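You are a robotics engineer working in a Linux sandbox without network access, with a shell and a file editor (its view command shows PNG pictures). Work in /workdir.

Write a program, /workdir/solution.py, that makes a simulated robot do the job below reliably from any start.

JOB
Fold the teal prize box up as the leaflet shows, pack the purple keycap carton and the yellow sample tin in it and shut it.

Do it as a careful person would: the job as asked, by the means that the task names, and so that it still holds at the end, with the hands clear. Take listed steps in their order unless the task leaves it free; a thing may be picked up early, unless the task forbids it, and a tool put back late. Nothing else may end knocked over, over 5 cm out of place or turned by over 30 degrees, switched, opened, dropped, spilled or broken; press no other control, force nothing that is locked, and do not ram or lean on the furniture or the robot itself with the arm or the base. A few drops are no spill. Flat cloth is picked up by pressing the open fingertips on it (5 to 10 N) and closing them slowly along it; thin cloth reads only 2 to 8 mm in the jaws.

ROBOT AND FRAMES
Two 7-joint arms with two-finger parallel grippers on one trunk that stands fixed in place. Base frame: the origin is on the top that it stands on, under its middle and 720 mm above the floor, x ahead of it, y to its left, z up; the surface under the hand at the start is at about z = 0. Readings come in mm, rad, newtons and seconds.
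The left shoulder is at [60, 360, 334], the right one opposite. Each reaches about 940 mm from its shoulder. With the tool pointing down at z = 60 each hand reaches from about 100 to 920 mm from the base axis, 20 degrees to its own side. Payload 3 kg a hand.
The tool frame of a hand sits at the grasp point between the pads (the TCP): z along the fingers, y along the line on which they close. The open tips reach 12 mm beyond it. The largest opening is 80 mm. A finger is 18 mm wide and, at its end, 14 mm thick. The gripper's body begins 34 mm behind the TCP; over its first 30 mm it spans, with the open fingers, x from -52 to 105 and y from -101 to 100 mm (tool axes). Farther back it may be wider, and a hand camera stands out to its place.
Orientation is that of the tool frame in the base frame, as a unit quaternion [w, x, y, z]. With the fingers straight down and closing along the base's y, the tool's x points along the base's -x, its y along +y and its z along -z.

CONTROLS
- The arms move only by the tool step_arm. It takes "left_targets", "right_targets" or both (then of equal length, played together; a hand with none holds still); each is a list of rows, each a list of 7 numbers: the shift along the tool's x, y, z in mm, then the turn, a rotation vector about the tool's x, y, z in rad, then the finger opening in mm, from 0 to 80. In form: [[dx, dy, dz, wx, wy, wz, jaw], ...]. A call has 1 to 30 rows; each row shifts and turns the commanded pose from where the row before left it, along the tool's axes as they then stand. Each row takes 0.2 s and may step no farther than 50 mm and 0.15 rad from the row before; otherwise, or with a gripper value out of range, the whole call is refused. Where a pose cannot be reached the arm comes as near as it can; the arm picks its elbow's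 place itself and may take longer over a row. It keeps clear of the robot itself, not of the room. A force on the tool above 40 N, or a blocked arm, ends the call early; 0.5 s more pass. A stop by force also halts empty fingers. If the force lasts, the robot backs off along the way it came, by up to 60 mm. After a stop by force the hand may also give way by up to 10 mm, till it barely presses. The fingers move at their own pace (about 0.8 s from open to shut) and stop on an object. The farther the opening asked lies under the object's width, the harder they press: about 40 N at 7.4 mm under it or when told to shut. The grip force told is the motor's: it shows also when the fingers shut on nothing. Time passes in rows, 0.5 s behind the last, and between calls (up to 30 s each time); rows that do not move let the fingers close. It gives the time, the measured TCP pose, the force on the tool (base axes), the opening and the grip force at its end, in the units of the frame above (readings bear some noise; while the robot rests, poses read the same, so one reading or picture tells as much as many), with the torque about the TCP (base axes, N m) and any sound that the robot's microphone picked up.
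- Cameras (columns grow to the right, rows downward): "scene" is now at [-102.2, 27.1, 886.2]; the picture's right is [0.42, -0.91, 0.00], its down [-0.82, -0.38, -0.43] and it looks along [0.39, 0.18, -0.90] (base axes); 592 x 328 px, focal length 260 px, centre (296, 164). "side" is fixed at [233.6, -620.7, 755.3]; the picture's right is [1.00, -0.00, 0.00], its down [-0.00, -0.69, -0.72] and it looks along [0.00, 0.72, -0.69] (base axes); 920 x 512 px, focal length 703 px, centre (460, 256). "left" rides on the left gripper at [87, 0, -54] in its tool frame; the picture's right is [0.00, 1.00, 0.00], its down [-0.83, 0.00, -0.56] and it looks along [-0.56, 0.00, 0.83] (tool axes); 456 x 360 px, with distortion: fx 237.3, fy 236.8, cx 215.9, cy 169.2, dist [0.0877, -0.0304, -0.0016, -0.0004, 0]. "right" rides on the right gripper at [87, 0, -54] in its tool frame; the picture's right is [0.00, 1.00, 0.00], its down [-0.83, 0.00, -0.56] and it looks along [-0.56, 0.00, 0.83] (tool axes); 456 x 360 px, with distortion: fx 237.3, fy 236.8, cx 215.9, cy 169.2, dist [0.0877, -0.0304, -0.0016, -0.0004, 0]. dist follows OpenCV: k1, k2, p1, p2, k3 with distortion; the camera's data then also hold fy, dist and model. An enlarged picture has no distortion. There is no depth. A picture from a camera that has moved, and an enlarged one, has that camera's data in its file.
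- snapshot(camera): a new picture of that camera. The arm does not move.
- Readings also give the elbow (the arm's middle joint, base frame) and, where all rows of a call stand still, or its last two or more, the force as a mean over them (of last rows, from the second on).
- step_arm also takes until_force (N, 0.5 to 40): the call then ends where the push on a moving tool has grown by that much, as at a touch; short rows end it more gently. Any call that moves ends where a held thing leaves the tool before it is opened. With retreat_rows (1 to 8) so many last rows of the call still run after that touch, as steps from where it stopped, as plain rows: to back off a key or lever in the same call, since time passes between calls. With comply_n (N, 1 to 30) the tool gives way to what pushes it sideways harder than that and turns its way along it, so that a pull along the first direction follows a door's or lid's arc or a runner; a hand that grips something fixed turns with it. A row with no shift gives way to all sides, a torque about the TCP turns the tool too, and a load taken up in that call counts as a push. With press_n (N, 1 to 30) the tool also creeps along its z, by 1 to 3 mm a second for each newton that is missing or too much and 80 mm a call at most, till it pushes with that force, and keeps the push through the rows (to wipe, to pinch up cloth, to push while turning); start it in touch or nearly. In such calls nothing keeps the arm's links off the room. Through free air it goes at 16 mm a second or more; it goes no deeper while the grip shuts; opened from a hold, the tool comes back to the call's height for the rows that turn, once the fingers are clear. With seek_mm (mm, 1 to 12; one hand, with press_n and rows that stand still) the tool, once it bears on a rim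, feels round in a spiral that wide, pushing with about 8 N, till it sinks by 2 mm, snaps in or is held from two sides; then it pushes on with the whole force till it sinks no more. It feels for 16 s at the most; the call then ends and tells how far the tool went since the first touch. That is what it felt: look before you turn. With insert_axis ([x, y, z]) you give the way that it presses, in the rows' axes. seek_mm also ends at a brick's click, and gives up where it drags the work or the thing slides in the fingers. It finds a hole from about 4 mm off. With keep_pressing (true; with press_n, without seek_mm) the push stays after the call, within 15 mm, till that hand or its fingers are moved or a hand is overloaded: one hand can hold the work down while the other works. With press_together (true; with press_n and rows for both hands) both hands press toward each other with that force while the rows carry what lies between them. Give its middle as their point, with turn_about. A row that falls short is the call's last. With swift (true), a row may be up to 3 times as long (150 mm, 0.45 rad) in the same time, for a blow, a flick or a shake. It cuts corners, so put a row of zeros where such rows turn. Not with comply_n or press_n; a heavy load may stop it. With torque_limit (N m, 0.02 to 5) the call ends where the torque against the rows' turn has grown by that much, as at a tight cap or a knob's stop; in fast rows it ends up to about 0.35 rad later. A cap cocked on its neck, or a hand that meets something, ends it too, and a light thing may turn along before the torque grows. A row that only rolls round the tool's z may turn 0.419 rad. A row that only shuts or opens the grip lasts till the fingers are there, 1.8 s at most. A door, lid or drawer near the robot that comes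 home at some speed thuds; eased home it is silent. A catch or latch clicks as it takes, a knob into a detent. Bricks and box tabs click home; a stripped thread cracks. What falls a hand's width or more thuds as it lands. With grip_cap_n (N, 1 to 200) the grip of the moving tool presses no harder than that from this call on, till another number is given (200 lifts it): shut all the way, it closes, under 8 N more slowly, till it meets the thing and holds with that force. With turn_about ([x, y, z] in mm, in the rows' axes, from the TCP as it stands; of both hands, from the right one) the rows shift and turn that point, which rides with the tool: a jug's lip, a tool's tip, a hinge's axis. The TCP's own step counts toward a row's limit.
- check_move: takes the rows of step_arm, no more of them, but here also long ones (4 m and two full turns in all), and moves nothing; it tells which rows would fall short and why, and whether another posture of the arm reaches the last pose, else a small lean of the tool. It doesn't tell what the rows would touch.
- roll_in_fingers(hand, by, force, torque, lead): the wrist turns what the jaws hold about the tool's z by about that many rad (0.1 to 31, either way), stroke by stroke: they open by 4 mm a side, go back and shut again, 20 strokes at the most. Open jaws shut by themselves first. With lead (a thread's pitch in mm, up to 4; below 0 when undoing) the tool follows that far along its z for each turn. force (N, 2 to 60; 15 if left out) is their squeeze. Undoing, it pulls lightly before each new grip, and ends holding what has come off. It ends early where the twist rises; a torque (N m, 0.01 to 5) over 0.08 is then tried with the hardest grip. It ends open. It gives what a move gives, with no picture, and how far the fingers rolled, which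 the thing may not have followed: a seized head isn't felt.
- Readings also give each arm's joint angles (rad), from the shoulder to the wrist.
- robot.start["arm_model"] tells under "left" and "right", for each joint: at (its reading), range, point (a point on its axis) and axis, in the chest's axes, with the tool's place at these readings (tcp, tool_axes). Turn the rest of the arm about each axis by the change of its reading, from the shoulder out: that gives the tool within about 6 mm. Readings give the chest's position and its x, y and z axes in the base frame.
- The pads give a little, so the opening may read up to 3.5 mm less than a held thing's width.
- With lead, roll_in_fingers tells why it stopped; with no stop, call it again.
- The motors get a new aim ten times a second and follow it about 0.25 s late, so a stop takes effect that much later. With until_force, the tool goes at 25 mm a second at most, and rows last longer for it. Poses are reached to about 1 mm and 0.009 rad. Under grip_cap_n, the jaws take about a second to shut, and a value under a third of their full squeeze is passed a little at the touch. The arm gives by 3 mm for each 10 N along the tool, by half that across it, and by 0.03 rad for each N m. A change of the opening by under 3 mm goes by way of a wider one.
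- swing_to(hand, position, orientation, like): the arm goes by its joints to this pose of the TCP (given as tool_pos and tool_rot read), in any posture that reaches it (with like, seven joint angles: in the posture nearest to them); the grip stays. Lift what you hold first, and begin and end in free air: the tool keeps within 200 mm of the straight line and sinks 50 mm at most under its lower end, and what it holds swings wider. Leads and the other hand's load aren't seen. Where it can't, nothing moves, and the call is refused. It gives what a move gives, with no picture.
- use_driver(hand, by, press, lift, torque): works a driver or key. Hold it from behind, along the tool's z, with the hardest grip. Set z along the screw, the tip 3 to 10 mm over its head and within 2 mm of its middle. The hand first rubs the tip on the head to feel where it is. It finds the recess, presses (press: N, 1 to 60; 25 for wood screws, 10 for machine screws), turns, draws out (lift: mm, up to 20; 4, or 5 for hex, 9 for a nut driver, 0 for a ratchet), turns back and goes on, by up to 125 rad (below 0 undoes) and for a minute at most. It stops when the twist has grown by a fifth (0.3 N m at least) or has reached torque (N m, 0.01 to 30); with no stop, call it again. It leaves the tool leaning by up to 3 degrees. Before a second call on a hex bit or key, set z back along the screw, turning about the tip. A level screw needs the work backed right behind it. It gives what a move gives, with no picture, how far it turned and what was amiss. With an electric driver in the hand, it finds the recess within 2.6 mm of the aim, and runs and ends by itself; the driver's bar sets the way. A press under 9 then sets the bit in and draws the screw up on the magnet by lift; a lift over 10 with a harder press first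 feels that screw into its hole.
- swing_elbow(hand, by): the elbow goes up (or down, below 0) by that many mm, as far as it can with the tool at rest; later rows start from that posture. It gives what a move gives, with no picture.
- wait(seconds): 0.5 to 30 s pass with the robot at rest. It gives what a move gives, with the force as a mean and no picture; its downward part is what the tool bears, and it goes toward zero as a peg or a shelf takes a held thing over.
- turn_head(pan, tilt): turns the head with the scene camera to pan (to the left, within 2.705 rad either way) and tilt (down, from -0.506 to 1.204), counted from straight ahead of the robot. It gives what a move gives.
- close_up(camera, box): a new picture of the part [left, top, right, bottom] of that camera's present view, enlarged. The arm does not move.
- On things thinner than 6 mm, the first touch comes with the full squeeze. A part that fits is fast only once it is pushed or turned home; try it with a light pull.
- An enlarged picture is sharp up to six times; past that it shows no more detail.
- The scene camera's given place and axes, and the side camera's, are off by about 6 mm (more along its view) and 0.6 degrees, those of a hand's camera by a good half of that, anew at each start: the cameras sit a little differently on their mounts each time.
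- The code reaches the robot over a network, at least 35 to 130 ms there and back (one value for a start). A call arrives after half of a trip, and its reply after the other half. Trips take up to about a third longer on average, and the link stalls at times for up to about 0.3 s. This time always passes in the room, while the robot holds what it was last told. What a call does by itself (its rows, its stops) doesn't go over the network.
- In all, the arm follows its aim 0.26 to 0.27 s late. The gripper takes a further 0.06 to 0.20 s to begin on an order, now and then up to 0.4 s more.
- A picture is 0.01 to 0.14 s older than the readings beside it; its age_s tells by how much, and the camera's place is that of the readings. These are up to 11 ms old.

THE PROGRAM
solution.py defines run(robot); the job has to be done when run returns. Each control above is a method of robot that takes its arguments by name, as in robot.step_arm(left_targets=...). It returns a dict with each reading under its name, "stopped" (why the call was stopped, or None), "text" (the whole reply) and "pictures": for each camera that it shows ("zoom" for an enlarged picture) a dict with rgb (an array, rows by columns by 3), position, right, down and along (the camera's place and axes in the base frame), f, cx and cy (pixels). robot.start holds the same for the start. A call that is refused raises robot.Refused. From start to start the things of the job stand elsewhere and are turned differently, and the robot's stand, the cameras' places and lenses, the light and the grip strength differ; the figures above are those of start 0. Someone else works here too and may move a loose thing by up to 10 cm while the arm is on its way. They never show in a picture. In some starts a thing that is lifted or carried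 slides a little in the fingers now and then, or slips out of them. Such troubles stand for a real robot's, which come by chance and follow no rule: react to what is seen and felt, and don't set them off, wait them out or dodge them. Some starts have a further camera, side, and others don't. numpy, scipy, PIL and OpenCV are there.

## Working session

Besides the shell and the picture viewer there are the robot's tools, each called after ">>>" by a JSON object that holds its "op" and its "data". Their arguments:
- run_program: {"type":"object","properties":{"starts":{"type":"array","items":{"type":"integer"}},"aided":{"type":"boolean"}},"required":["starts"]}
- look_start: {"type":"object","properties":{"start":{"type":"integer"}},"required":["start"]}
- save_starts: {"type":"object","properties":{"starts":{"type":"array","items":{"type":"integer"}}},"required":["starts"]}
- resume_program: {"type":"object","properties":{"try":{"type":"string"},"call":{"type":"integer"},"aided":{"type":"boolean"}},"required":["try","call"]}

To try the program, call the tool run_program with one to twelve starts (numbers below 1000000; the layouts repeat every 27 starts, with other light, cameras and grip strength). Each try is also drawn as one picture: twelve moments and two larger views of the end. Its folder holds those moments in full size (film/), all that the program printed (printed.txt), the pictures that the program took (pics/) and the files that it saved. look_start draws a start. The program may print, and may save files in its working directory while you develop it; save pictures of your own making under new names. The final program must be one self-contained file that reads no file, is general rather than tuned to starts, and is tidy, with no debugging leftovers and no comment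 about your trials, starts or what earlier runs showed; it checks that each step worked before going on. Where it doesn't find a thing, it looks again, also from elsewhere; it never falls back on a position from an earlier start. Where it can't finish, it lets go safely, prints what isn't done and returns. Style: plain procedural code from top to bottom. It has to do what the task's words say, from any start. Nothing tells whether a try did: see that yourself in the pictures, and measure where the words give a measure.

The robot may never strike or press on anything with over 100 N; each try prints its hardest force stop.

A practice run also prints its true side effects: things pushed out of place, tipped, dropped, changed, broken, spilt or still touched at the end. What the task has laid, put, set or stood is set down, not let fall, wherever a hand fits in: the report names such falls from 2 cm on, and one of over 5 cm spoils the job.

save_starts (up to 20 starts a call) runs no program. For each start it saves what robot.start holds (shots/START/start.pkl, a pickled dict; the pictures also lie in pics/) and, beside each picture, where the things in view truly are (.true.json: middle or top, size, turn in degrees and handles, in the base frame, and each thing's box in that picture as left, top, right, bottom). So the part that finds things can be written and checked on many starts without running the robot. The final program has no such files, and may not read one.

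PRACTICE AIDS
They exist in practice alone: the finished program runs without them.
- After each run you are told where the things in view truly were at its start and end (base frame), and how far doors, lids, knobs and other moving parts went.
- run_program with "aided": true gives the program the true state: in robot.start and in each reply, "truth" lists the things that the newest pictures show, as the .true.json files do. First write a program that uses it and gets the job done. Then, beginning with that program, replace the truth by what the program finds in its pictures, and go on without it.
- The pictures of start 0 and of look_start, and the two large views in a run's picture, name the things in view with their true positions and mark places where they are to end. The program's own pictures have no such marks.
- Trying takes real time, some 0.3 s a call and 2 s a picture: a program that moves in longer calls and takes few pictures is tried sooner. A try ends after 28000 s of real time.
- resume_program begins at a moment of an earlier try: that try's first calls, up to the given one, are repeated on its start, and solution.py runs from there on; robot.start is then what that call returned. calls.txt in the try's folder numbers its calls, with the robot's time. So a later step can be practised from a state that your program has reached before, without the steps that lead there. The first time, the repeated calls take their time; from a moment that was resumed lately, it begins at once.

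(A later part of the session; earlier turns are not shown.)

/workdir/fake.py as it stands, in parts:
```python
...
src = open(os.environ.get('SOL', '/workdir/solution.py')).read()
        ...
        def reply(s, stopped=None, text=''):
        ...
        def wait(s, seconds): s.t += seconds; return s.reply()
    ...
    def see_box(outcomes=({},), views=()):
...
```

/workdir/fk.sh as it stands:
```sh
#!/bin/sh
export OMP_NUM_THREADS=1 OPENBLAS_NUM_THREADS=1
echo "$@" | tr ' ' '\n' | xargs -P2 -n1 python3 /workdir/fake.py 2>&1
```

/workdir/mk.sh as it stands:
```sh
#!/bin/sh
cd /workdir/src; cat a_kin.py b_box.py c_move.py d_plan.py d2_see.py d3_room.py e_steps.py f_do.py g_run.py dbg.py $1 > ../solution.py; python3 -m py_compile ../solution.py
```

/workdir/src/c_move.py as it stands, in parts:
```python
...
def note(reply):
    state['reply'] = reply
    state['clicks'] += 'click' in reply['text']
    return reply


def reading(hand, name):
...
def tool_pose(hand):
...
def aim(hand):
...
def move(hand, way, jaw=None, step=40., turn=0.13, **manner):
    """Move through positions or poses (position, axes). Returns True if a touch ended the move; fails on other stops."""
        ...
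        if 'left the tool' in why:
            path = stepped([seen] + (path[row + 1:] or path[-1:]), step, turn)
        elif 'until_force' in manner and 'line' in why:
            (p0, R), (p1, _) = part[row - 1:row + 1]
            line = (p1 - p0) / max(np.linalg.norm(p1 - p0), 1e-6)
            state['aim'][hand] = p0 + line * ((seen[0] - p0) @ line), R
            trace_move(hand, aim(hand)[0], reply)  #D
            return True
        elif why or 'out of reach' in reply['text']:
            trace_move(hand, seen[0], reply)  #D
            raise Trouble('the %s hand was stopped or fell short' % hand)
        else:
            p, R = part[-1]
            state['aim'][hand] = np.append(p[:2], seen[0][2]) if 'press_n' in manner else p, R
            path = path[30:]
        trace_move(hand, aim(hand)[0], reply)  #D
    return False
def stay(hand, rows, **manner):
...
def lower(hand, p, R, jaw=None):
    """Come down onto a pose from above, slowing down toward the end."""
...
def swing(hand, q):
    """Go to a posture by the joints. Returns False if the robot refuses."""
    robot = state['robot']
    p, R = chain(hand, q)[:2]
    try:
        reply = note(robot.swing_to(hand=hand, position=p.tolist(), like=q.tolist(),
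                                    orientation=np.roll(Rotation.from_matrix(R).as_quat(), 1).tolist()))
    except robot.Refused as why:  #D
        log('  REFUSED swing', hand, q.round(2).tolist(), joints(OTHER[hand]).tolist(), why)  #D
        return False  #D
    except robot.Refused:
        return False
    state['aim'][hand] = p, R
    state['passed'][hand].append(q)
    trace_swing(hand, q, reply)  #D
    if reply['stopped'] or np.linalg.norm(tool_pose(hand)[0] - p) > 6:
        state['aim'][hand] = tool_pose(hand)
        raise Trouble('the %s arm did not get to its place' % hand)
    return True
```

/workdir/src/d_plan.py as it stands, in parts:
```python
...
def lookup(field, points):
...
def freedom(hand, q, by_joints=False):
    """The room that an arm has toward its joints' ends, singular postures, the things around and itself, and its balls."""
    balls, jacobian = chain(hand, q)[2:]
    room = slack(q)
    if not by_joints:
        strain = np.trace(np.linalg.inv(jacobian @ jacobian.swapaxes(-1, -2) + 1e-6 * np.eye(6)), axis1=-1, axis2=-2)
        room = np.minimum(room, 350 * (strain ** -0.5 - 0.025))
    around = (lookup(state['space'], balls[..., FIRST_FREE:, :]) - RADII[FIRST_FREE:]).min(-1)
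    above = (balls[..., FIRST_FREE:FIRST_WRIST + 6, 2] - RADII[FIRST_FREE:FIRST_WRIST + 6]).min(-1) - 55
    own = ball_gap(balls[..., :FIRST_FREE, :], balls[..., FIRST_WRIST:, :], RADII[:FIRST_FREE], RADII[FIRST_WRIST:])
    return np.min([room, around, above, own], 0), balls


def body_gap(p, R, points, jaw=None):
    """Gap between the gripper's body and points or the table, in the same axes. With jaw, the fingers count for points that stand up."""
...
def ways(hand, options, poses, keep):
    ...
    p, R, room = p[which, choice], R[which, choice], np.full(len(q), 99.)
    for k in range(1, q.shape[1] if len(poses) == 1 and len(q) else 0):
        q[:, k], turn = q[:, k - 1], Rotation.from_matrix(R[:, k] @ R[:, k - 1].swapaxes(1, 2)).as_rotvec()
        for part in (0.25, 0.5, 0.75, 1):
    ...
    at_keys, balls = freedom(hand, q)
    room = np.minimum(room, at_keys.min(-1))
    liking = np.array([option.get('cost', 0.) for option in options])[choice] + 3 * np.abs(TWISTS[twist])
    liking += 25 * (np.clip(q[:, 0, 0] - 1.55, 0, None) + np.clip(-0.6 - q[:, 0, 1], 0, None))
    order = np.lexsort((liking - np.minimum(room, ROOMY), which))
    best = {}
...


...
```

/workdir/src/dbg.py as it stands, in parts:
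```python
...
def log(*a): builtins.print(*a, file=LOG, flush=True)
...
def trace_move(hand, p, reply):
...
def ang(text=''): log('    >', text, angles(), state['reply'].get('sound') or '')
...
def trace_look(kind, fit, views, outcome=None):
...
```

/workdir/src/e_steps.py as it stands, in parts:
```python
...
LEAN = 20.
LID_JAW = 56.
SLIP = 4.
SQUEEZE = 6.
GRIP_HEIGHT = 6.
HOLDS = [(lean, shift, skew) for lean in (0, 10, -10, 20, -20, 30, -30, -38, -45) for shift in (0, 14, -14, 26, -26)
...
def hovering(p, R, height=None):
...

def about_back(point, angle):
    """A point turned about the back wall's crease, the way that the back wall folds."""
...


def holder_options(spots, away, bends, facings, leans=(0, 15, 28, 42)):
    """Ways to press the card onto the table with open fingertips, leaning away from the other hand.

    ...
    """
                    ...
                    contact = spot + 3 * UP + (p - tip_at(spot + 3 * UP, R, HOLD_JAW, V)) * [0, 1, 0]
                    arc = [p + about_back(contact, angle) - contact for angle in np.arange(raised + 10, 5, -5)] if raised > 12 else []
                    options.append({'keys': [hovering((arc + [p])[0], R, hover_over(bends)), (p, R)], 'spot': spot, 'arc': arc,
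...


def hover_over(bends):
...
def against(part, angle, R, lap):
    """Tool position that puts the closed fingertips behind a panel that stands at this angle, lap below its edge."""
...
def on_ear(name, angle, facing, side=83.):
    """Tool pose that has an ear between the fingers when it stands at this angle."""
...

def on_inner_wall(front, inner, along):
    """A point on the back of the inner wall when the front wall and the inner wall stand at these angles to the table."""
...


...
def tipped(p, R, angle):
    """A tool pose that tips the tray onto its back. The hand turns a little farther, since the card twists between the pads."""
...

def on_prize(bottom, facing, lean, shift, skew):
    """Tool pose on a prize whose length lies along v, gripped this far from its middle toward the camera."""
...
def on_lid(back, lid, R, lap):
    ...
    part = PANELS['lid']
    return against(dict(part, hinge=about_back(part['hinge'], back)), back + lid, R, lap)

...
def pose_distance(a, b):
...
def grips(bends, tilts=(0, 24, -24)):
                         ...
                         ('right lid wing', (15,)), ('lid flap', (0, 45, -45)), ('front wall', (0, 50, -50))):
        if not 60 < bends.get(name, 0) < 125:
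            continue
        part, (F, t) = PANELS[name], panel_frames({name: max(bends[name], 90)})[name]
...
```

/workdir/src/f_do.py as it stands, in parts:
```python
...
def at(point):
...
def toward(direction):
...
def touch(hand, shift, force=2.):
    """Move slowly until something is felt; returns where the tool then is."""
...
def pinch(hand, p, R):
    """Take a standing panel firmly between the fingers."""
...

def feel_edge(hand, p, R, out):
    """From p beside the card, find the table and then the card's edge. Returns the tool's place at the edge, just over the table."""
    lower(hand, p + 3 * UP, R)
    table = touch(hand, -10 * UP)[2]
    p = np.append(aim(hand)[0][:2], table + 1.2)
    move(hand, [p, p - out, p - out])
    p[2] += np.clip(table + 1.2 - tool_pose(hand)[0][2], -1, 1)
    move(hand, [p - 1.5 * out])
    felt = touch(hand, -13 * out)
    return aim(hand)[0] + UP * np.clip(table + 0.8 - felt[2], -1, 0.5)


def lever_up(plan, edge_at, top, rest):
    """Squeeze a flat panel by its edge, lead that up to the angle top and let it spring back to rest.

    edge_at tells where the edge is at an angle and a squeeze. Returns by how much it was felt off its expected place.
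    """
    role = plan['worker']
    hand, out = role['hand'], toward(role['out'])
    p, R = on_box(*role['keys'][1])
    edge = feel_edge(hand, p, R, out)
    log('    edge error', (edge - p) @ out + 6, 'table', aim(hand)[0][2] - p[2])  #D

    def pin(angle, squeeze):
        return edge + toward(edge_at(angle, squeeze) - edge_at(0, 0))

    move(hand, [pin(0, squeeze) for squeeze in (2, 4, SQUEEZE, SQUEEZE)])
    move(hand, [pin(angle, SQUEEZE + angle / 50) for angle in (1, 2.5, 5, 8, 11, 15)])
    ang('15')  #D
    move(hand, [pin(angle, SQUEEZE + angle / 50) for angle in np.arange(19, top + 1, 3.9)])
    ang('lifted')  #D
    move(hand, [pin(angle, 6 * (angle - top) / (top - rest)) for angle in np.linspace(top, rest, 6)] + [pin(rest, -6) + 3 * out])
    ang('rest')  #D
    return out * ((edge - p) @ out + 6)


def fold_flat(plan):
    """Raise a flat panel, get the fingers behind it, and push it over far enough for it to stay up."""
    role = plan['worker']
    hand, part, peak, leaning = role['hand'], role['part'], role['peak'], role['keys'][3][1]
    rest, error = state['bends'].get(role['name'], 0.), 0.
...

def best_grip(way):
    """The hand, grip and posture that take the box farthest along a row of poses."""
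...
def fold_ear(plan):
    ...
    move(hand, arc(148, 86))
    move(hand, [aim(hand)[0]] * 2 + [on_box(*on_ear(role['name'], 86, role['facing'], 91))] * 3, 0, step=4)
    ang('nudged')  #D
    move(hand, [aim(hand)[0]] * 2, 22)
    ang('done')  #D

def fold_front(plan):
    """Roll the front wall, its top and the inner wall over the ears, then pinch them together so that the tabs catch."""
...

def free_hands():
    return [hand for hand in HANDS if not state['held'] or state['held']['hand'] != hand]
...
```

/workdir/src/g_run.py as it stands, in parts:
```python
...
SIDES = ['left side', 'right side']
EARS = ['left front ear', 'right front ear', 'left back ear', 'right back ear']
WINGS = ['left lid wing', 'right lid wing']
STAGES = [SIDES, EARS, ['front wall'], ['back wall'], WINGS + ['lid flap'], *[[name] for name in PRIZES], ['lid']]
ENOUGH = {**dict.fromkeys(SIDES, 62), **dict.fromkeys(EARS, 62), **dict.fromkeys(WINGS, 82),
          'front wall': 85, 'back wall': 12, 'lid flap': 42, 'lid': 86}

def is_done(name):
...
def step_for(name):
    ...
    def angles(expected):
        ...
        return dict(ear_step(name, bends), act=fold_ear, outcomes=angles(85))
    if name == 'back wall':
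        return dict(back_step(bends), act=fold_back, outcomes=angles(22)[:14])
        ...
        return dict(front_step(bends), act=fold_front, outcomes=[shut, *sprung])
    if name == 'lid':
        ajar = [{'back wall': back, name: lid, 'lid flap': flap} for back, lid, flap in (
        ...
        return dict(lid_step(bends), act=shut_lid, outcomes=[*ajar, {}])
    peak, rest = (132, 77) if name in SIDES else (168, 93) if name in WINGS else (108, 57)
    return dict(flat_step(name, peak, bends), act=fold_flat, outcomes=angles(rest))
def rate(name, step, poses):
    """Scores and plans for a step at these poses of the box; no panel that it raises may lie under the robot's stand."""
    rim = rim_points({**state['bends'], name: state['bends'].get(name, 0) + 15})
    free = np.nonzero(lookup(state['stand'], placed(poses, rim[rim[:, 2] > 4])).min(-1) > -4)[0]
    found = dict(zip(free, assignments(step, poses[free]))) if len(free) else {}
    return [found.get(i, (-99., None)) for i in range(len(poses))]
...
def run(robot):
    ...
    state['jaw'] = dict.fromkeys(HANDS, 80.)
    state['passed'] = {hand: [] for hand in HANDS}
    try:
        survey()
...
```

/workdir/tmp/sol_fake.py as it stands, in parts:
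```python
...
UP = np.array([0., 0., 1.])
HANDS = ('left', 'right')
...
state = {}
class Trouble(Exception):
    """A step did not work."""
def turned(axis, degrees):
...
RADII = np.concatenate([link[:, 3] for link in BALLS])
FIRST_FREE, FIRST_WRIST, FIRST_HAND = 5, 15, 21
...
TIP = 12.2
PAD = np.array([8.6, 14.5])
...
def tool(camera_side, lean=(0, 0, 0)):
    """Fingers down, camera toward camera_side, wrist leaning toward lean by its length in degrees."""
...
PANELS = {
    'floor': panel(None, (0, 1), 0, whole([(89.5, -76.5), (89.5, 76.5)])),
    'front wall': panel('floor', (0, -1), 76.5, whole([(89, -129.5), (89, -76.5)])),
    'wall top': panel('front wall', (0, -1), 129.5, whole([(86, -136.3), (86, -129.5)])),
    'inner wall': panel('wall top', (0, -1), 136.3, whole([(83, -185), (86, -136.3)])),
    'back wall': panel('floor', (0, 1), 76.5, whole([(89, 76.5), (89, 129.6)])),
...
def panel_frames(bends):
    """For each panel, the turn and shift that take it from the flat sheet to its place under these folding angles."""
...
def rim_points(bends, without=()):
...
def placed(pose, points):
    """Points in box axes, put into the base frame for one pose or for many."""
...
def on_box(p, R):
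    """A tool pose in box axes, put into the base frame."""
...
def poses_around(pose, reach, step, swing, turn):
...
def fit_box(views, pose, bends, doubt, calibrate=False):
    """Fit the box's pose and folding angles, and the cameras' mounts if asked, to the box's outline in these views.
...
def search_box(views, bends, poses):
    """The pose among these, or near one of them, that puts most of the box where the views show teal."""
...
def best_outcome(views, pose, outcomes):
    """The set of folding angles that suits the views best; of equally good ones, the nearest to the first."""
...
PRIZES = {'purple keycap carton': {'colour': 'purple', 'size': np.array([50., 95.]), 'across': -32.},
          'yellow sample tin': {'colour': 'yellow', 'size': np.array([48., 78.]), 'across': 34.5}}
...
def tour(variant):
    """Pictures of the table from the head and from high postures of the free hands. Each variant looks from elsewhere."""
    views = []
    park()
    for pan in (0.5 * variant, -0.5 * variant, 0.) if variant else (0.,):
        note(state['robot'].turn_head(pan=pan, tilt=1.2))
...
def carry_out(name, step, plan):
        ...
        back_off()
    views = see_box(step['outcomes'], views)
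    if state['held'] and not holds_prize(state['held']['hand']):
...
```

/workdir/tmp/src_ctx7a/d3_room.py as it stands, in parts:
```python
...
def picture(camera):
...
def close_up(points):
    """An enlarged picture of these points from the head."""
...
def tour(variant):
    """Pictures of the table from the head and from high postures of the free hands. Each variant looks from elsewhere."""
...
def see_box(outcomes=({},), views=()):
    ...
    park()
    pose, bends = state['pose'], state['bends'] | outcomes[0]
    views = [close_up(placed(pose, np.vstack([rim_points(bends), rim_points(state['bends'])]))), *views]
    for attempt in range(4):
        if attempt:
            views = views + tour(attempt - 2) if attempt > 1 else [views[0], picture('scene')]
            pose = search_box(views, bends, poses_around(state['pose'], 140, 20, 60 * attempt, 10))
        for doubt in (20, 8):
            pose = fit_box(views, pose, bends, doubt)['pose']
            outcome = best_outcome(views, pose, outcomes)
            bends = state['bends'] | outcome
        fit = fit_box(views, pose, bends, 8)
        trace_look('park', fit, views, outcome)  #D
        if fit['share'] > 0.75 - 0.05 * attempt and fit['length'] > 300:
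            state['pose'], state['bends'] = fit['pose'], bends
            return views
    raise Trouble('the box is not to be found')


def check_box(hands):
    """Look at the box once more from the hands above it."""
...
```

```bash
cd /workdir; cp -r src tmp/src_ctx8a
python3 - <<'E'
import re
def sub(path, old, new, count=1):
    s = open(path).read()
    assert old in s, (path, old[:60])
    open(path, 'w').write(s.replace(old, new, count) if count else s.replace(old, new))
def between(path, start, end, new):
    s = open(path).read()
    i = s.index(start); j = s.index(end, i)
    open(path, 'w').write(s[:i] + new + s[j:])

e = 'src/e_steps.py'
between(e, 'def about_back(', 'def holder_options', '''def about(name, point, angle):
    """A point turned about a wall's crease, the way that the wall folds."""
    part = PANELS[name]
    return part['hinge'] + turned(part['axis'], angle) @ (point - part['hinge'])


''')
sub(e, "about_back(contact, angle)", "about('back wall', contact, angle)")
sub(e, "about_back(part['hinge'], back)", "about('back wall', part['hinge'], back)")
between(e, 'def on_inner_wall(', 'def on_prize', '''def tipped(name, p, R, angle):
    """A tool pose that tips the tray onto a wall. The hand turns a little farther, since the card twists between the pads."""
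    return about(name, p, -angle), turned(PANELS[name]['axis'], -angle - min(angle / 4, 8)) @ R


def tip_step(name, peak, bends):
    """One hand holds the tray by a side and tips it over the crease of its front or back wall, which the table then bends."""
    out, walls = PANELS[name]['out'], rim_points(bends)
    options = []
    for sign in (1, -1):
        for facing in (V, -V):
            for v, lean in ((42, 40), (42, 25), (42, 10), (10, 28), (10, 12), (-25, 28), (-25, 12)):
                p, R = np.array([sign * 89.5, 0, 47.]) - v * out, tool(facing, -lean * out)
                keys = [tipped(name, p, R, angle) for angle in np.linspace(0, peak, 4)]
                if body_gap(p, R, walls) > 2 and body_gap(*keys[-1], PANELS[name]['rim']) > 12:
                    options.append({'keys': [hovering(p, R), *keys], 'spot': 130 * out, 'jaw': 44, 'name': name, 'peak': peak,
                                    'cost': abs(lean - peak / 3) / 6 + abs(v - peak + 55) / 20})
    swept = np.array([about(name, point, -angle) for point in walls[::3] for angle in (5, peak / 2, peak)])
    return {'worker': options, 'raised': np.vstack([swept, rim_points({name: 15})])}


def behind_inner_wall(front, inner):
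    """Where a fingertip's corner pushes on the inner wall when the front wall and the inner wall stand at these angles to the table."""
    F, t = panel_frames({'front wall': front, 'wall top': 0.7 * (inner - front), 'inner wall': 0.3 * (inner - front)})['inner wall']
    along = np.interp(inner, [80, 100, 120, 165], [48.7, 33.7, 33.7, 52])
    return F @ [0, -136.3 - along, 0] + t - np.interp(inner, [80, 100], [15, 0]) * UP


def pusher(corner):
    """Tool position that puts the outer corner of the open hand's leading finger at a point."""
    return corner + TIP * UP - (PAD[1] + ROLL_JAW / 2) * V


def roll_step(bends):
    """One hand holds a side upright by pinching it, while the other rolls the front wall up and the inner wall over the ears."""
    front, bend = bends['front wall'] - 6, bends.get('wall top', 0) + bends.get('inner wall', 0)
    way = [(angle, angle + bend + min(angle - front, 28) / 2) for angle in np.arange(front, 90, 3.5)]
    way += [(90, inner) for inner in np.arange(way[-1][1] + 3, 183, 3)]
    way = [pusher(behind_inner_wall(front, min(inner, 180))) for front, inner in way]
    way = [way[0] - 12 * V + 8 * UP * (front + bend > 120), *way]
    workers, holders = [], []
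    for facing in (1, -1):
        R = tool(facing * U)
        for u in (60, -60):
            keys = [(p + u * U, R) for p in (way[0], way[len(way) // 2], way[-1], np.array([0, -73, 22]))]
            workers.append({'keys': [hovering(*keys[0], hover_over(bends) - 20), *keys, hovering(*keys[-1])], 'spot': -130 * V,
                            'jaw': ROLL_JAW, 'shift': u * U, 'way': way})
        for sign in (1, -1):
            for lean in (0, 15, 30):
                p, R = np.array([sign * 89.5, 54, 45.]), tool(facing * V, lean * V)
                holders.append({'keys': [hovering(p, R), (p, R)], 'spot': np.zeros(3), 'pinch': True, 'jaw': 44, 'press': 20, 'cost': lean / 6})
    return {'holder': holders, 'worker': workers}


''')
sub(e, "LID_JAW = 56.\n", "LID_JAW = 56.\nROLL_JAW = 58.\n")
sub(e, "SQUEEZE = 6.\n", "")
sub(e, """        if not 60 < bends.get(name, 0) < 125:
            continue""", """        if not 60 < bends.get(name, 0) < 125 or name == 'front wall' and not is_done('inner wall'):
            continue""")

f = 'src/f_do.py'
between(f, 'def feel_edge(', 'def best_grip', '''def feel_edge(hand, p, R, out):
    """From p beside the card, feel for its edge just over the table. Returns the tool's place there."""
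    lower(hand, p + 3 * UP, R)
    p = p + 1.2 * UP
    move(hand, [p + UP, p, p - out])
    felt = touch(hand, -16 * out + UP * np.clip(p[2] - tool_pose(hand)[0][2], -0.5, 1))
    return aim(hand)[0] + UP * np.clip(TIP + 0.9 - felt[2], -1, 0.5)


def lever_up(role, rest):
    """Squeeze a panel by its edge, lead that up and let it spring back. Returns by how much the edge was felt off its place."""
    hand, part, out = role['hand'], role['part'], toward(role['out'])
    p, R = on_box(*role['keys'][1])

    def edge_at(angle, squeeze):
        return toward(turned(part['axis'], angle) @ ((part['reach'] - squeeze) * part['out'] - 1.5 * UP))

    for attempt in range(3):
        start = feel_edge(hand, p + 2 * attempt * out, R, out) - edge_at(rest, 0)
        error = out * ((start + edge_at(0, 0) - p) @ out + 6)
        log('    edge error', error @ out)  #D
        move(hand, [start + edge_at(rest, squeeze) for squeeze in (2, 4.5, 6.5, 6.5)])
        move(hand, [start + edge_at(angle, np.interp(angle, [0, 20, 50], [6.5, 8.5, 6.5]))
                    for angle in rest + (50 - rest) * np.linspace(0.1, 1, 11) ** 1.4])
        ang('lifted')  #D
        if reading(hand, 'contact_force') @ out > 2.5:
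            move(hand, [start + edge_at(angle, (angle - 50) / 4.7) for angle in np.linspace(50, 22, 6)] + [start + edge_at(22, -9)])
            ang('rest')  #D
            return error
        rest = max(rest, 4)
    raise Trouble('the fingers slip off the edge')


def fold_flat(plan):
    """Raise a flat panel, get the fingers behind it, and push it over far enough for it to stay up."""
    role = plan['worker']
    hand, part, peak, leaning = role['hand'], role['part'], role['peak'], role['keys'][3][1]
    rest, error = state['bends'].get(role['name'], 0.), 0.

    def behind(angle, gap=0.):
        lap = np.interp(angle, [22, 60, 125, 170], [8, 15, 15, 6])
        p, R = on_box(against(part, angle, leaning, lap) + gap * part['out'], leaning)
        return p + error, R

    if rest < 25:
        rest, error = 22., lever_up(role, max(rest - 4, 0))
    else:
        lower(hand, *behind(rest, 16))
    move(hand, [behind(rest, 7), behind(rest, 2)], step=8)
    move(hand, [behind(angle, -1) for angle in np.arange(rest, 70, 4)] + [
        behind(angle) for angle in (*np.arange(max(rest, 74), peak - 18, 6), *np.linspace(peak - 15, peak, 6))])
    ang('peak')  #D
    note(state['robot'].wait(seconds=VARIANT['hold'] if 'side' in role['name'] else 5))
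    trace_move(hand, aim(hand)[0], state['reply'])  #D
    ang('peak')  #D
    rest = 0.65 * (peak - 16) - 12
    move(hand, [behind(angle) for angle in np.linspace(peak, rest, 7)] + [behind(rest, 8)])
    move(hand, [(aim(hand)[0] + 40 * UP, on_box(*role['keys'][1])[1])])
    ang('done')  #D


''')
sub(f, """    move(hand, [aim(hand)[0]] * 2 + [on_box(*on_ear(role['name'], 86, role['facing'], 91))] * 3, 0, step=4)
    ang('nudged')  #D
""", "")
between(f, 'def fold_front(', 'def free_hands', '''def tip_tray(plan):
    """Tip the tray onto a wall and set it down again, which leaves that wall raised."""
    role = plan['worker']
    hand, (p, R) = role['hand'], role['keys'][1]
    pinch(hand, *on_box(p, R))
    way = [on_box(*tipped(role['name'], p, R, angle)) for angle in np.linspace(0, role['peak'], 20)]
    move(hand, way[:8])  #D
    ang('third')  #D
    way, first = way[8:], way[:8]  #D
    move(hand, way + way[-1:] * 8)
    ang('tipped')  #D
    way = first + way  #D
    move(hand, way[::-1])
    ang('back')  #D
    stay(hand, 2, jaw=30)
    ang('done')  #D


def roll_front(plan):
    """Roll the front wall, its top and the inner wall over the ears, then pinch and press them till the tabs click."""
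    role = plan['worker']
    hand, R = role['hand'], on_box(*role['keys'][1])[1]
    arc = [pusher(np.array([0, -55 + 37 * np.cos(a), 57 - 37 * np.sin(a)])) for a in np.radians(np.arange(0, 53, 4))]
    way = list(at(np.array([*role['way'], *arc, *np.linspace(arc[-1], pusher(np.array([0, -35., 12])), 6)]) + role['shift']))
    lower(hand, way[0], R)
    move(hand, [way[0] + k * (way[1] - way[0]) for k in (0.3, 0.6)])
    for k in range(1, len(way), 7):  #D
        move(hand, way[k:k + 7])  #D
        ang(k)  #D
    way = way[-1:]  #D
    move(hand, way)

    def astride(jaw, roll=0.):
        tilted = turned(toward(U), roll) @ R
        return at(np.array([0, -77.5 + jaw / 2, 12]) + role['shift']) - TIP * tilted[:, 2], tilted

    for jaw in (44, 26):
        move(hand, [astride(jaw)] * 3, jaw)
    clicks = state['clicks']
    for rolls in ((), (4, 8, 0, -4), (8, 0, -8)):
        move(hand, [astride(14)] * 6, 0)
        ang('pinched')  #D
        for roll in rolls:
            move(hand, [astride(10, roll)] * 2, turn=0.03)
            ang(roll)  #D
        move(hand, [astride(10)] * 5, 8, turn=0.03)
        ang('light')  #D
        stay(hand, 12, press_n=28)
        ang('pressed')  #D
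        stay(hand, 3, jaw=22)
        ang('done')  #D
        if state['clicks'] > clicks:
            return
    raise Trouble('the tabs do not click')


''')

sub('src/c_move.py', "state['clicks'] += 'click' in reply['text']", "state['clicks'] += reply['text'].count('click')")
sub('src/c_move.py', """        elif why or 'out of reach' in reply['text']:""", """        elif 'until_force' in manner and 'passed its limit' in why:
            trace_move(hand, seen[0], reply)  #D
            return True
        elif why or 'out of reach' in reply['text']:""")
sub('src/c_move.py', """why)  #D
        return False  #D
    except robot.Refused:
        return False""", """why)  #D
        state['refused'][hand].append(q)  #D
        return False  #D
    except robot.Refused:
        state['refused'][hand].append(q)
        return False""")
p = 'src/d_plan.py'
sub(p, "RADII[:FIRST_FREE], RADII[FIRST_WRIST:])\n", "RADII[:FIRST_FREE], RADII[FIRST_WRIST:]) - 28\n")
sub(p, """    room = np.minimum(room, at_keys.min(-1))
""", """    room = np.minimum(room, at_keys.min(-1))
    for refused in state['refused'][hand]:
        room[np.abs(q[:, 0] - refused).max(-1) < 0.15] = 0
""")

g = 'src/g_run.py'
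sub(g, "['front wall'], ['back wall']", "['front wall'], ['inner wall'], ['back wall']")
sub(g, "'front wall': 85, ", "'front wall': 17, 'inner wall': 88, ")
between(g, "    if name == 'back wall':", "    if name == 'lid':", '''    if name in ('front wall', 'back wall'):
        return dict(tip_step(name, 89 if name == 'back wall' else 60, bends), act=tip_tray, outcomes=angles(26)[:16])
    if name == 'inner wall':
        shut = dict.fromkeys(['front wall', 'wall top', name, *SIDES, *EARS[:2]], 90.)
        sprung = [shut | {name: 0.45 * bend, 'wall top': 0.55 * bend, 'front wall': front} | {other: bends[other] for other in SIDES + EARS}
                  for front in np.arange(10., 90, 8) for bend in np.arange(0., 151, 15)]
        return dict(roll_step(bends), act=roll_front, outcomes=[shut, *sprung])
''')
sub(g, "(132, 77) if name in SIDES", "(VARIANT['peak'], 82) if name in SIDES")
sub(g, """    rim = rim_points({**state['bends'], name: state['bends'].get(name, 0) + 15})
    free = np.nonzero(lookup(state['stand'], placed(poses, rim[rim[:, 2] > 4])).min(-1) > -4)[0]
""", """    rim = step.get('raised', rim_points({**state['bends'], name: state['bends'].get(name, 0) + 15}))
    rim = placed(poses, rim[rim[:, 2] > 4])
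    free = np.nonzero(np.where(rim[..., 2] > 240, lookup(state['space'], rim) - 35, lookup(state['stand'], rim)).min(-1) > -4)[0]
""")
sub(g, """    state['passed'] = {hand: [] for hand in HANDS}
""", """    state['passed'], state['refused'] = ({hand: [] for hand in HANDS} for _ in range(2))
    choose_variant(robot)  #D
""")

r = 'src/d3_room.py'
between(r, "    pose, bends = state['pose'], state['bends'] | outcomes[0]\n", "def check_box", '''    pose, bends = state['pose'], state['bends'] | outcomes[0]
    views = [close_up(placed(pose, np.vstack([rim_points(bends), rim_points(state['bends'])]))), *views]
    for attempt in range(4):
        if attempt:
            views = views + tour(attempt - 2) if attempt > 1 else [views[0], picture('scene')]
            pose = search_box(views, bends, poses_around(state['pose'], 140, 20, 60 * attempt, 10))
        for doubt in (20, 8, 8):
            outcome = best_outcome(views, pose, outcomes)
            bends = state['bends'] | outcome
            fit = fit_box(views, pose, bends, doubt)
            pose = fit['pose']
        trace_look('park', fit, views, outcome)  #D
        if fit['share'] > (0.6 if pose_distance(pose, state['pose']) < 20 else 0.75 - 0.05 * attempt) and fit['length'] > 300:
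            state['pose'], state['bends'] = pose, bends
            return views
    raise Trouble('the box is not to be found')


''')
open('src/dbg.py', 'a').write('''VARIANT = {'peak': 138, 'hold': 15}
def choose_variant(robot):
    import os
    k = int(re.findall(r'start(\\d+)', os.getcwd() + ' start0')[0]); log('CWD', os.getcwd(), k)
    k = int(abs(robot.start['right_tool_pos'][0]) * 10)
    VARIANT.update([dict(peak=138, hold=5), dict(peak=144, hold=10), dict(peak=138, hold=25), dict(peak=144, hold=25)][k % 4]); log('VARIANT', VARIANT)
''')
E
./mk.sh; cat fake.py | head -70
```

```text
import sys, os, pickle, time, builtins
os.makedirs('/workdir/tmp/fake', exist_ok=True); os.chdir('/workdir/tmp/fake')
src = open(os.environ.get('SOL', '/workdir/solution.py')).read()
ROOMS = pickle.load(open('/workdir/tmp/rooms.pkl', 'rb'))
def one(s, seed=0):
    G = {}
    exec(src.replace("'log.txt'", f"'log{s}.txt'").replace("'full.txt'", "'/dev/null'").replace('default_rng(0)', f'default_rng({seed})'), G)
    np, state, chain, follow, Rotation = G['np'], G['state'], G['chain'], G['follow'], G['Rotation']
    events = []; rng = np.random.default_rng(seed); worst = {'slack': 99, 'around': 99, 'arms': 99}
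    class Robot:
        class Refused(Exception): pass
        def __init__(s):
            s.q = {h: G['HOME'].copy() for h in G['HANDS']}; s.jaw = {h: 80. for h in s.q}; s.t = 0; s.calls = 0; s.thick = {h: 3 for h in s.q}; s.start = s.reply()
        def reply(s, stopped=None, text=''):
            s.calls += 1; r = {'t': s.t, 'stopped': stopped, 'text': text}
            for h, q in s.q.items():
                p, R = chain(h, q)[:2]
                r |= {h + '_tool_pos': p, h + '_tool_rot': np.roll(Rotation.from_matrix(R).as_quat(), 1), h + '_joint angles': q, h + '_opening': s.jaw[h], h + '_contact_force': np.zeros(3)}
            return r
        def watch(s, h):
            balls = chain(h, s.q[h])[2]
            now = {'slack': G['slack'](s.q[h]), 'around': (G['lookup'](state['space'], balls[5:]) - G['RADII'][5:]).min(), 'arms': G['ball_gap'](balls, chain(G['OTHER'][h], s.q[G['OTHER'][h]])[2])}
                if v < -2 and not (k == 'around' and s.thick[h] > 9): events.append(f'!{k}{v:.0f}'); G['log']('EVENT', k, round(v), h, s.q[h].round(2).tolist(), (G['lookup'](state['space'], balls[5:]) - G['RADII'][5:]).argmin() + 5)
        def step_arm(s, left_targets=None, right_targets=None, **m):
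            h, rows = ('left', left_targets) if left_targets else ('right', right_targets)
            p, R = chain(h, s.q[h])[:2]; assert len(rows) <= 30
            for i, r in enumerate(rows):
                assert np.linalg.norm(r[:3]) <= 50 and np.linalg.norm(r[3:6]) <= .15 and 0 <= r[6] <= 80, r
                p = p + R @ r[:3]; R = R @ Rotation.from_rotvec(r[3:6]).as_matrix(); s.t += .2
                q0 = s.q[h]
                if np.any(r[:6]): s.q[h] = follow(h, s.q[h], p, R)
                s.jaw[h] = max(r[6], s.thick[h]) if r[6] < 45 else r[6]
                if G['slack'](s.q[h]) < -3 or np.linalg.norm(chain(h, s.q[h])[0] - p) > 3:
                    s.q[h] = np.clip(s.q[h], G['LOW'], G['HIGH']); events.append('!REACH'); G['log']('REACH', h, i, chain(h, s.q[h])[0] - p, q0.round(2).tolist(), s.q[h].round(2).tolist(), np.linalg.svd(chain(h, s.q[h])[3])[1][-1]); return s.reply(text='out of reach')
                if i % 4 == 3 or i == len(rows) - 1: s.watch(h)
                if 'until_force' in m and i + 1 >= min(len(rows) * (.46 if len(rows) < 28 else .9), 28): return s.reply(f'row {i + 1} line')
            s.t += .6; return s.reply()
        def swing_to(s, hand, position, like, orientation):
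            q0 = s.q[hand]
            for q in np.linspace(q0, like, 6): s.q[hand] = q; s.watch(hand)
            s.t += 2.5; return s.reply()
        def wait(s, seconds): s.t += seconds; return s.reply()
    robot = Robot(); room = pickle.loads(pickle.dumps(ROOMS[s]))
    def survey(): state.update(room); G['update_map']()
    def see_box(outcomes=({},), views=()):
        G['park'](); ok = not state.pop('trouble', False)
        state['bends'] = state['bends'] | (outcomes[0] if ok else {}); state['ok'] = ok
        state['pose'] = state['pose'] + rng.normal(size=3) * [1, 1, .006] * (6 if G['is_flat']() else 2); return []
    def see_prize(name, views): return state.pop('down', state['prizes'][name])
    def put(plan):
        p, R = G['on_box'](*plan['worker']['keys'][1]); g, A = state['held']['keys'][1]; M = R @ A.T; c = p - M @ g
        state['down'] = np.array([c[0], c[1], np.arctan2(M[1, 0], M[0, 0])])
    def wrap(name, before=None, after=None):
        f = G[name]
        def g(*a, **k):
            if before: before(*a)
            r = f(*a, **k)
            if after: after(*a)
            return r
        G[name] = g
    G.update(survey=survey, see_box=see_box, see_prize=see_prize, check_box=lambda hands: None, picture=lambda c: None, trace_prize=lambda *a: None,
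             find_prize=lambda v, n, w: state['prizes'][n].copy())
    G['print'] = lambda *a: (events.append('<' + ' '.join(map(str, a))[:90] + '>'), G['log'](*a))
    wrap('trace_plan', lambda n, sc, p: events.append(f"{G['short'](n)}{sc:.0f}"))
    wrap('slide', lambda w: events.append('~'), lambda w: events.append('%.0f' % G['pose_distance'](w[0], state['pose'])))
    wrap('back_off', lambda: state.update(trouble=True))
    wrap('pick_up', lambda n, r: (robot.thick.update({r['hand']: 48}), events.append(str(r['hold']))))
    wrap('put_in', put, lambda p: robot.thick.update(left=3, right=3))
    t = time.time(); G['run'](robot)
```

```bash
cd /workdir; cat > tmp/ed.py <<'E'
def sub(path, old, new, count=1):
    s = open(path).read()
    assert old in s, (path, old[:60])
    open(path, 'w').write(s.replace(old, new, count) if count else s.replace(old, new))
def between(path, start, end, new):
    s = open(path).read()
    i = s.index(start); j = s.index(end, i) if end else len(s)
    open(path, 'w').write(s[:i] + new + s[j:])
a, b, c, p, v, r, e, f, g, dbg = ['/workdir/src/%s.py' % n for n in 'a_kin b_box c_move d_plan d2_see d3_room e_steps f_do g_run dbg'.split()]
E
PYTHONPATH=tmp python3 - <<'E'
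from ed import *
between(g, "    if name == 'inner wall':", "    if name == 'lid':", '''    if name == 'inner wall':
        shut = dict.fromkeys(['front wall', 'wall top', name, *SIDES, *EARS[:2]], 90.)
        sprung = [{**shut, **bends, 'front wall': front, 'wall top': 0.55 * bend, name: 0.45 * bend}
                  for front in np.arange(10., 90, 8) for bend in np.arange(0., 151, 15)]
        return dict(roll_step(bends), act=roll_front, outcomes=[shut | {name: 80.}, *sprung], latched=[shut])
''')
sub(g, """    views = []
    try:
        if name in PRIZES and not state['held']:""", """    views, clicks = [], state['clicks']
    try:
        if name in PRIZES and not state['held']:""")
sub(g, "views = see_box(step['outcomes'], views)", "views = see_box(state['clicks'] > clicks and step.get('latched') or step['outcomes'], views)")
sub('fake.py', "    exec(src.replace(", "    exec(src.replace(\"reading(hand, 'contact_force') @ out > 2.5\", 'True').replace(")
sub('fake.py', "s.t += .6; return s.reply()", "s.t += .6; return s.reply(text='click' if m.get('press_n') == 28 else '')")
E
./mk.sh; tail -5 fake.py; time ./fk.sh 2 5
```

```text
        else: out.append(e)
    builtins.print(s, 'sim %d calls %d cpu %d:' % (robot.t, robot.calls, time.time() - t), ' '.join(out).replace('~ ', '~').replace('<The box is folded, packed and shut.>', 'OK'), flush=True)
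if __name__ == '__main__':
    seed = int(os.environ.get('SEED', 0))
    for s in map(int, sys.argv[1:]): one(s, seed)
2 sim 952 calls 479 cpu 39: LS19 ~203 RS17 LFE22 RFE21 ~173 LBE22 RBE20 FW21 IW19 BW21 ~240 LLW21 RLW21 LF18 ~127 PKC21 (0, 0, 0) ~49 YST22 (0, 0, 0) ~443 L22 OK
5 sim 1142 calls 562 cpu 41: ~191 ~165 LS9 ~157 RS15 LBE21 RBE18 ~128 LFE20 RFE19 FW21 IW16 BW19 ~337 LLW21 RLW10 ~173 LF18 ~119 PKC21 (-10, 26, 0) YST14 (0, 0, 0) ~196 L17 OK
real	0m42.204s
user	1m11.570s
sys	0m9.608s
```

>>> {"op": "run_program", "data": {"starts": [9,5,23,0], "aided": true}}

```text
start 9: the program ran to its end; ended at 1034 s after 522 calls; force stops 0; side effects: none; picture: runs/062_start9/film.png
truly, at the start (base frame, mm): teal prize box middle [263.0, -258.0, 2.0], turned -147.0 degrees; purple keycap carton middle [168.0, 144.0, 16.0], turned 167.0 degrees; teal prize box inside top [264.0, -260.0, 3.0], turned -147.0 degrees; yellow sample tin middle [89.0, 163.0, 16.0], turned 167.0 degrees; teal prize box left lid wing middle [463.0, -373.0, 2.0], turned to 0.0 degrees (shut 90.0, open 0.0); teal prize box lid flap middle [423.0, -506.0, 2.0], turned to -0.0 degrees (shut 90.0, open 0.0); teal prize box lid middle [372.0, -428.0, 2.0], turned to 0.0 degrees (shut 90.0, open 0.0); leaflet middle [593.0, -135.0, 133.0], turned -97.0 degrees; teal prize box left back ear middle [416.0, -282.0, 2.0], turned to 0.0 degrees (shut 90.0, open 0.0); teal prize box back wall middle [319.0, -345.0, 2.0], turned to 0.0 degrees (shut 90.0, open 0.0); teal prize box right lid wing middle [286.0, -487.0, 2.0], turned to 0.0 degrees (shut 90.0, open 0.0); folded purple t-shirt middle [371.0, -681.0, 31.0], turned -89.0 degrees; teal t-shirt middle [606.0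, -689.0, 28.0]; folded purple t-shirt middle [364.0, -676.0, 10.0], turned -91.0 degrees; teal prize box right back ear middle [221.0, -407.0, 2.0], turned to 0.0 degrees (shut 90.0, open 0.0); teal prize box left side middle [361.0, -196.0, 2.0], turned to -0.0 degrees (shut 90.0, open 0.0)
truly, at the end (base frame, mm): teal prize box middle [191.0, -177.0, 40.0], turned -60.0 degrees; purple keycap carton middle [168.0, 144.0, 16.0], turned 167.0 degrees; teal prize box inside top [193.0, -176.0, 40.0], turned -60.0 degrees; yellow sample tin middle [89.0, 163.0, 16.0], turned 167.0 degrees; folded purple t-shirt middle [371.0, -681.0, 31.0], turned -89.0 degrees; folded purple t-shirt middle [364.0, -676.0, 10.0], turned -91.0 degrees
truly, parts that move: teal prize box left lid wing turns from 90 (shut) to 0 (open) degrees: 0 at the start, 0 to 160 on the way, 94.4 at the end; teal prize box lid flap turns from 90 (shut) to 0 (open) degrees: -0 at the start, -0 to 0.1 on the way, 0.1 at the end; teal prize box lid turns from 90 (shut) to 0 (open) degrees: 0 at the start, -1.4 to 1.9 on the way, -0.1 at the end; teal prize box left back ear turns from 90 (shut) to 0 (open) degrees: 0 at the start, -1.8 to 145.2 on the way, 84.9 at the end; teal prize box back wall turns from 90 (shut) to 0 (open) degrees: 0 at the start, -1.9 to 87.9 on the way, 29.9 at the end; teal prize box right lid wing turns from 90 (shut) to 0 (open) degrees: 0 at the start, 0 to 0.3 on the way, 0.3 at the end; teal prize box right back ear turns from 90 (shut) to 0 (open) degrees: 0 at the start, -1 to 147.4 on the way, 84.9 at the end; teal prize box left side turns from 90 (shut) to 0 (open) degrees: -0 at the start, -0 to 135.3 on the way, 89.8 at the end
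Not finished, since the box is not to be found. Not done: left lid wing, right lid wing, lid flap, purple keycap carton, yellow sample tin, lid.

start 5: the program ran to its end; ended at 994 s after 539 calls; force stops 0; side effects: none; picture: runs/062_start5/film.png
truly, at the start (base frame, mm): teal prize box middle [57.0, -174.0, 2.0], turned -91.0 degrees; purple keycap carton middle [52.0, 176.0, 16.0], turned 4.0 degrees; teal prize box inside top [59.0, -174.0, 3.0], turned -91.0 degrees; yellow sample tin middle [134.0, 181.0, 16.0], turned 4.0 degrees; leaflet middle [588.0, -118.0, 133.0], turned -93.0 degrees; folded purple t-shirt middle [321.0, -631.0, 31.0], turned -89.0 degrees; folded purple t-shirt middle [314.0, -626.0, 10.0], turned -91.0 degrees; teal t-shirt middle [556.0, -639.0, 28.0]; teal prize box lid flap middle [352.0, -179.0, 2.0], turned to -0.0 degrees (shut 90.0, open 0.0); teal prize box right lid wing middle [260.0, -282.0, 2.0], turned to 0.0 degrees (shut 90.0, open 0.0); teal prize box left lid wing middle [263.0, -72.0, 2.0], turned to 0.0 degrees (shut 90.0, open 0.0); teal prize box right back ear middle [158.0, -292.0, 2.0], turned to 0.0 degrees (shut 90.0, open 0.0); teal prize box lid middle [258.0, -177.0, 2.0], turned to -0.0 degrees (shut 90.0, open 0.0)
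truly, at the end (base frame, mm): teal prize box middle [188.0, -206.0, 40.0], turned -30.0 degrees; purple keycap carton middle [52.0, 176.0, 16.0], turned 4.0 degrees; teal prize box inside top [189.0, -204.0, 40.0], turned -30.0 degrees; yellow sample tin middle [134.0, 181.0, 16.0], turned 4.0 degrees; folded purple t-shirt middle [321.0, -631.0, 31.0], turned -89.0 degrees; folded purple t-shirt middle [314.0, -626.0, 10.0], turned -91.0 degrees
truly, parts that move: teal prize box lid flap turns from 90 (shut) to 0 (open) degrees: -0 at the start, -0 to 100.1 on the way, 57.2 at the end; teal prize box right lid wing turns from 90 (shut) to 0 (open) degrees: 0 at the start, 0 to 1.2 on the way, 1.2 at the end; teal prize box left lid wing turns from 90 (shut) to 0 (open) degrees: 0 at the start, 0 to 0.4 on the way, 0.4 at the end; teal prize box right back ear turns from 90 (shut) to 0 (open) degrees: 0 at the start, -8.7 to 147.6 on the way, 85.3 at the end; teal prize box lid turns from 90 (shut) to 0 (open) degrees: -0 at the start, -1.7 to 0.6 on the way, -0 at the end; teal prize box left back ear turns from 90 (shut) to 0 (open) degrees: 0 at the start, -7.8 to 146.9 on the way, 85.2 at the end; teal prize box back wall turns from 90 (shut) to 0 (open) degrees: -0 at the start, -8.6 to 89 on the way, 29.9 at the end; teal prize box left side turns from 90 (shut) to 0 (open) degrees: -0 at the start, -0 to 138.4 on the way, 90 at the end
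Not finished, since the box is not to be found. Not done: left lid wing, right lid wing, lid flap, purple keycap carton, yellow sample tin, lid.

start 23: the program ran to its end; ended at 1459 s after 790 calls; force stops 0; side effects: none; picture: runs/062_start23/film.png
truly, at the start (base frame, mm): teal prize box middle [121.0, 161.0, 2.0], turned -83.0 degrees; purple keycap carton middle [94.0, 625.0, 16.0], turned -34.0 degrees; teal prize box inside top [122.0, 161.0, 3.0], turned -83.0 degrees; yellow sample tin middle [162.0, 579.0, 16.0], turned -34.0 degrees; prizes board middle [121.0, 593.0, 4.0], turned -34.0 degrees; leaflet middle [648.0, 267.0, 133.0], turned -90.0 degrees; teal prize box right lid wing middle [336.0, 80.0, 2.0], turned to 0.0 degrees (shut 90.0, open 0.0); teal prize box lid flap middle [413.0, 195.0, 2.0], turned to -0.0 degrees (shut 90.0, open 0.0); orange t-shirt middle [358.0, 668.0, 28.0]; teal t-shirt middle [606.0, -289.0, 28.0]; teal prize box lid middle [321.0, 184.0, 2.0], turned to -0.0 degrees (shut 90.0, open 0.0); folded purple t-shirt middle [370.0, -281.0, 31.0], turned -89.0 degrees; teal prize box right back ear middle [236.0, 57.0, 2.0], turned to 0.0 degrees (shut 90.0, open 0.0); folded purple t-shirt middle [364.0, -276.0, 10.0], turned -91.0 degrees
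truly, at the end (base frame, mm): teal prize box middle [162.0, 120.0, 2.0], turned -110.0 degrees; purple keycap carton middle [94.0, 625.0, 16.0], turned -34.0 degrees; teal prize box inside top [163.0, 120.0, 3.0], turned -110.0 degrees; yellow sample tin middle [162.0, 579.0, 16.0], turned -34.0 degrees; orange t-shirt middle [358.0, 668.0, 28.0]
truly, parts that move: teal prize box right lid wing turns from 90 (shut) to 0 (open) degrees: 0 at the start, 0 to 160.3 on the way, 94.4 at the end; teal prize box lid flap turns from 90 (shut) to 0 (open) degrees: -0 at the start, -0 to 18.8 on the way, 18.6 at the end; teal prize box lid turns from 90 (shut) to 0 (open) degrees: -0 at the start, -8 to 10.9 on the way, 0.4 at the end; teal prize box right back ear turns from 90 (shut) to 0 (open) degrees: 0 at the start, 0 to 144.5 on the way, 83.1 at the end; teal prize box left lid wing turns from 90 (shut) to 0 (open) degrees: 0 at the start, 0 to 159.5 on the way, 94 at the end; teal prize box left back ear turns from 90 (shut) to 0 (open) degrees: 0 at the start, -0.1 to 146.2 on the way, 84.7 at the end; teal prize box back wall turns from 90 (shut) to 0 (open) degrees: -0 at the start, -10.4 to 57.8 on the way, 17.2 at the end; teal prize box right side turns from 90 (shut) to 0 (open) degrees: -0 at the start, -0 to 132.1 on the way, 89.1 at the end
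sliding the box: the box is not where it was
back wall: the box is not where it was
lid flap: the box is not where it was
lid flap: the box is not where it was
lid flap: the box is not where it was
lid flap: the box is not where it was
lid flap: the box is not where it was
Not finished, since a step would not work. Not done: lid flap, purple keycap carton, yellow sample tin, lid.

start 0: the program ran to its end; ended at 1187 s after 648 calls; force stops 1, the hardest at 45 N; side effects: none; picture: runs/062_start0/film.png
truly, at the start (base frame, mm): teal prize box middle [246.0, 215.0, 2.0], turned 149.0 degrees; purple keycap carton middle [407.0, 18.0, 16.0], turned 23.0 degrees; teal prize box inside top [245.0, 213.0, 3.0], turned 149.0 degrees; yellow sample tin middle [482.0, 50.0, 16.0], turned 23.0 degrees; prizes board middle [448.0, 23.0, 4.0], turned 23.0 degrees; teal prize box inner wall middle [329.0, 354.0, 2.0], turned to -0.0 degrees (shut 90.0, open 0.0); teal prize box wall top middle [314.0, 329.0, 2.0], turned to -0.0 degrees (shut 90.0, open 0.0); teal prize box left front ear middle [398.0, 243.0, 2.0], turned to -0.0 degrees (shut 90.0, open 0.0); teal prize box front wall middle [299.0, 303.0, 2.0], turned to -0.0 degrees (shut 90.0, open 0.0); teal prize box left side middle [345.0, 155.0, 2.0], turned to -0.0 degrees (shut 90.0, open 0.0); orange t-shirt middle [361.0, -231.0, 28.0]; teal prize box left back ear middle [292.0, 67.0, 2.0], turned to 0.0 degrees (shut 90.0, open 0.0); teal prize box right front ear middle [199.0, 362.0, 2.0], turned to -0.0 degrees (shut 90.0, open 0.0)
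truly, at the end (base frame, mm): teal prize box middle [279.0, 340.0, 37.0], turned -127.0 degrees; purple keycap carton middle [414.0, -12.0, 16.0], turned 34.0 degrees; teal prize box inside top [280.0, 338.0, 38.0], turned -127.0 degrees; yellow sample tin middle [482.0, 34.0, 16.0], turned 35.0 degrees
truly, parts that move: teal prize box inner wall turns from 90 (shut) to 0 (open) degrees: -0 at the start, -0 to 105.2 on the way, 90.7 at the end; teal prize box wall top turns from 90 (shut) to 0 (open) degrees: -0 at the start, -0.1 to 96.5 on the way, 88.5 at the end; teal prize box left front ear turns from 90 (shut) to 0 (open) degrees: -0 at the start, -8.4 to 144.2 on the way, 89.6 at the end; teal prize box front wall turns from 90 (shut) to 0 (open) degrees: -0 at the start, -0 to 91 on the way, 89.5 at the end; teal prize box left side turns from 90 (shut) to 0 (open) degrees: -0 at the start, -0.4 to 138.6 on the way, 89.1 at the end; teal prize box left back ear turns from 90 (shut) to 0 (open) degrees: 0 at the start, -8.4 to 144.2 on the way, 83.4 at the end; teal prize box right front ear turns from 90 (shut) to 0 (open) degrees: -0 at the start, -6.8 to 145.2 on the way, 89.6 at the end; teal prize box left lid wing turns from 90 (shut) to 0 (open) degrees: 0 at the start, 0 to 0.3 on the way, 0.3 at the end
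sliding the box: the right hand was stopped or fell short
Not finished, since the box is not to be found. Not done: left lid wing, right lid wing, lid flap, purple keycap carton, yellow sample tin, lid.
```

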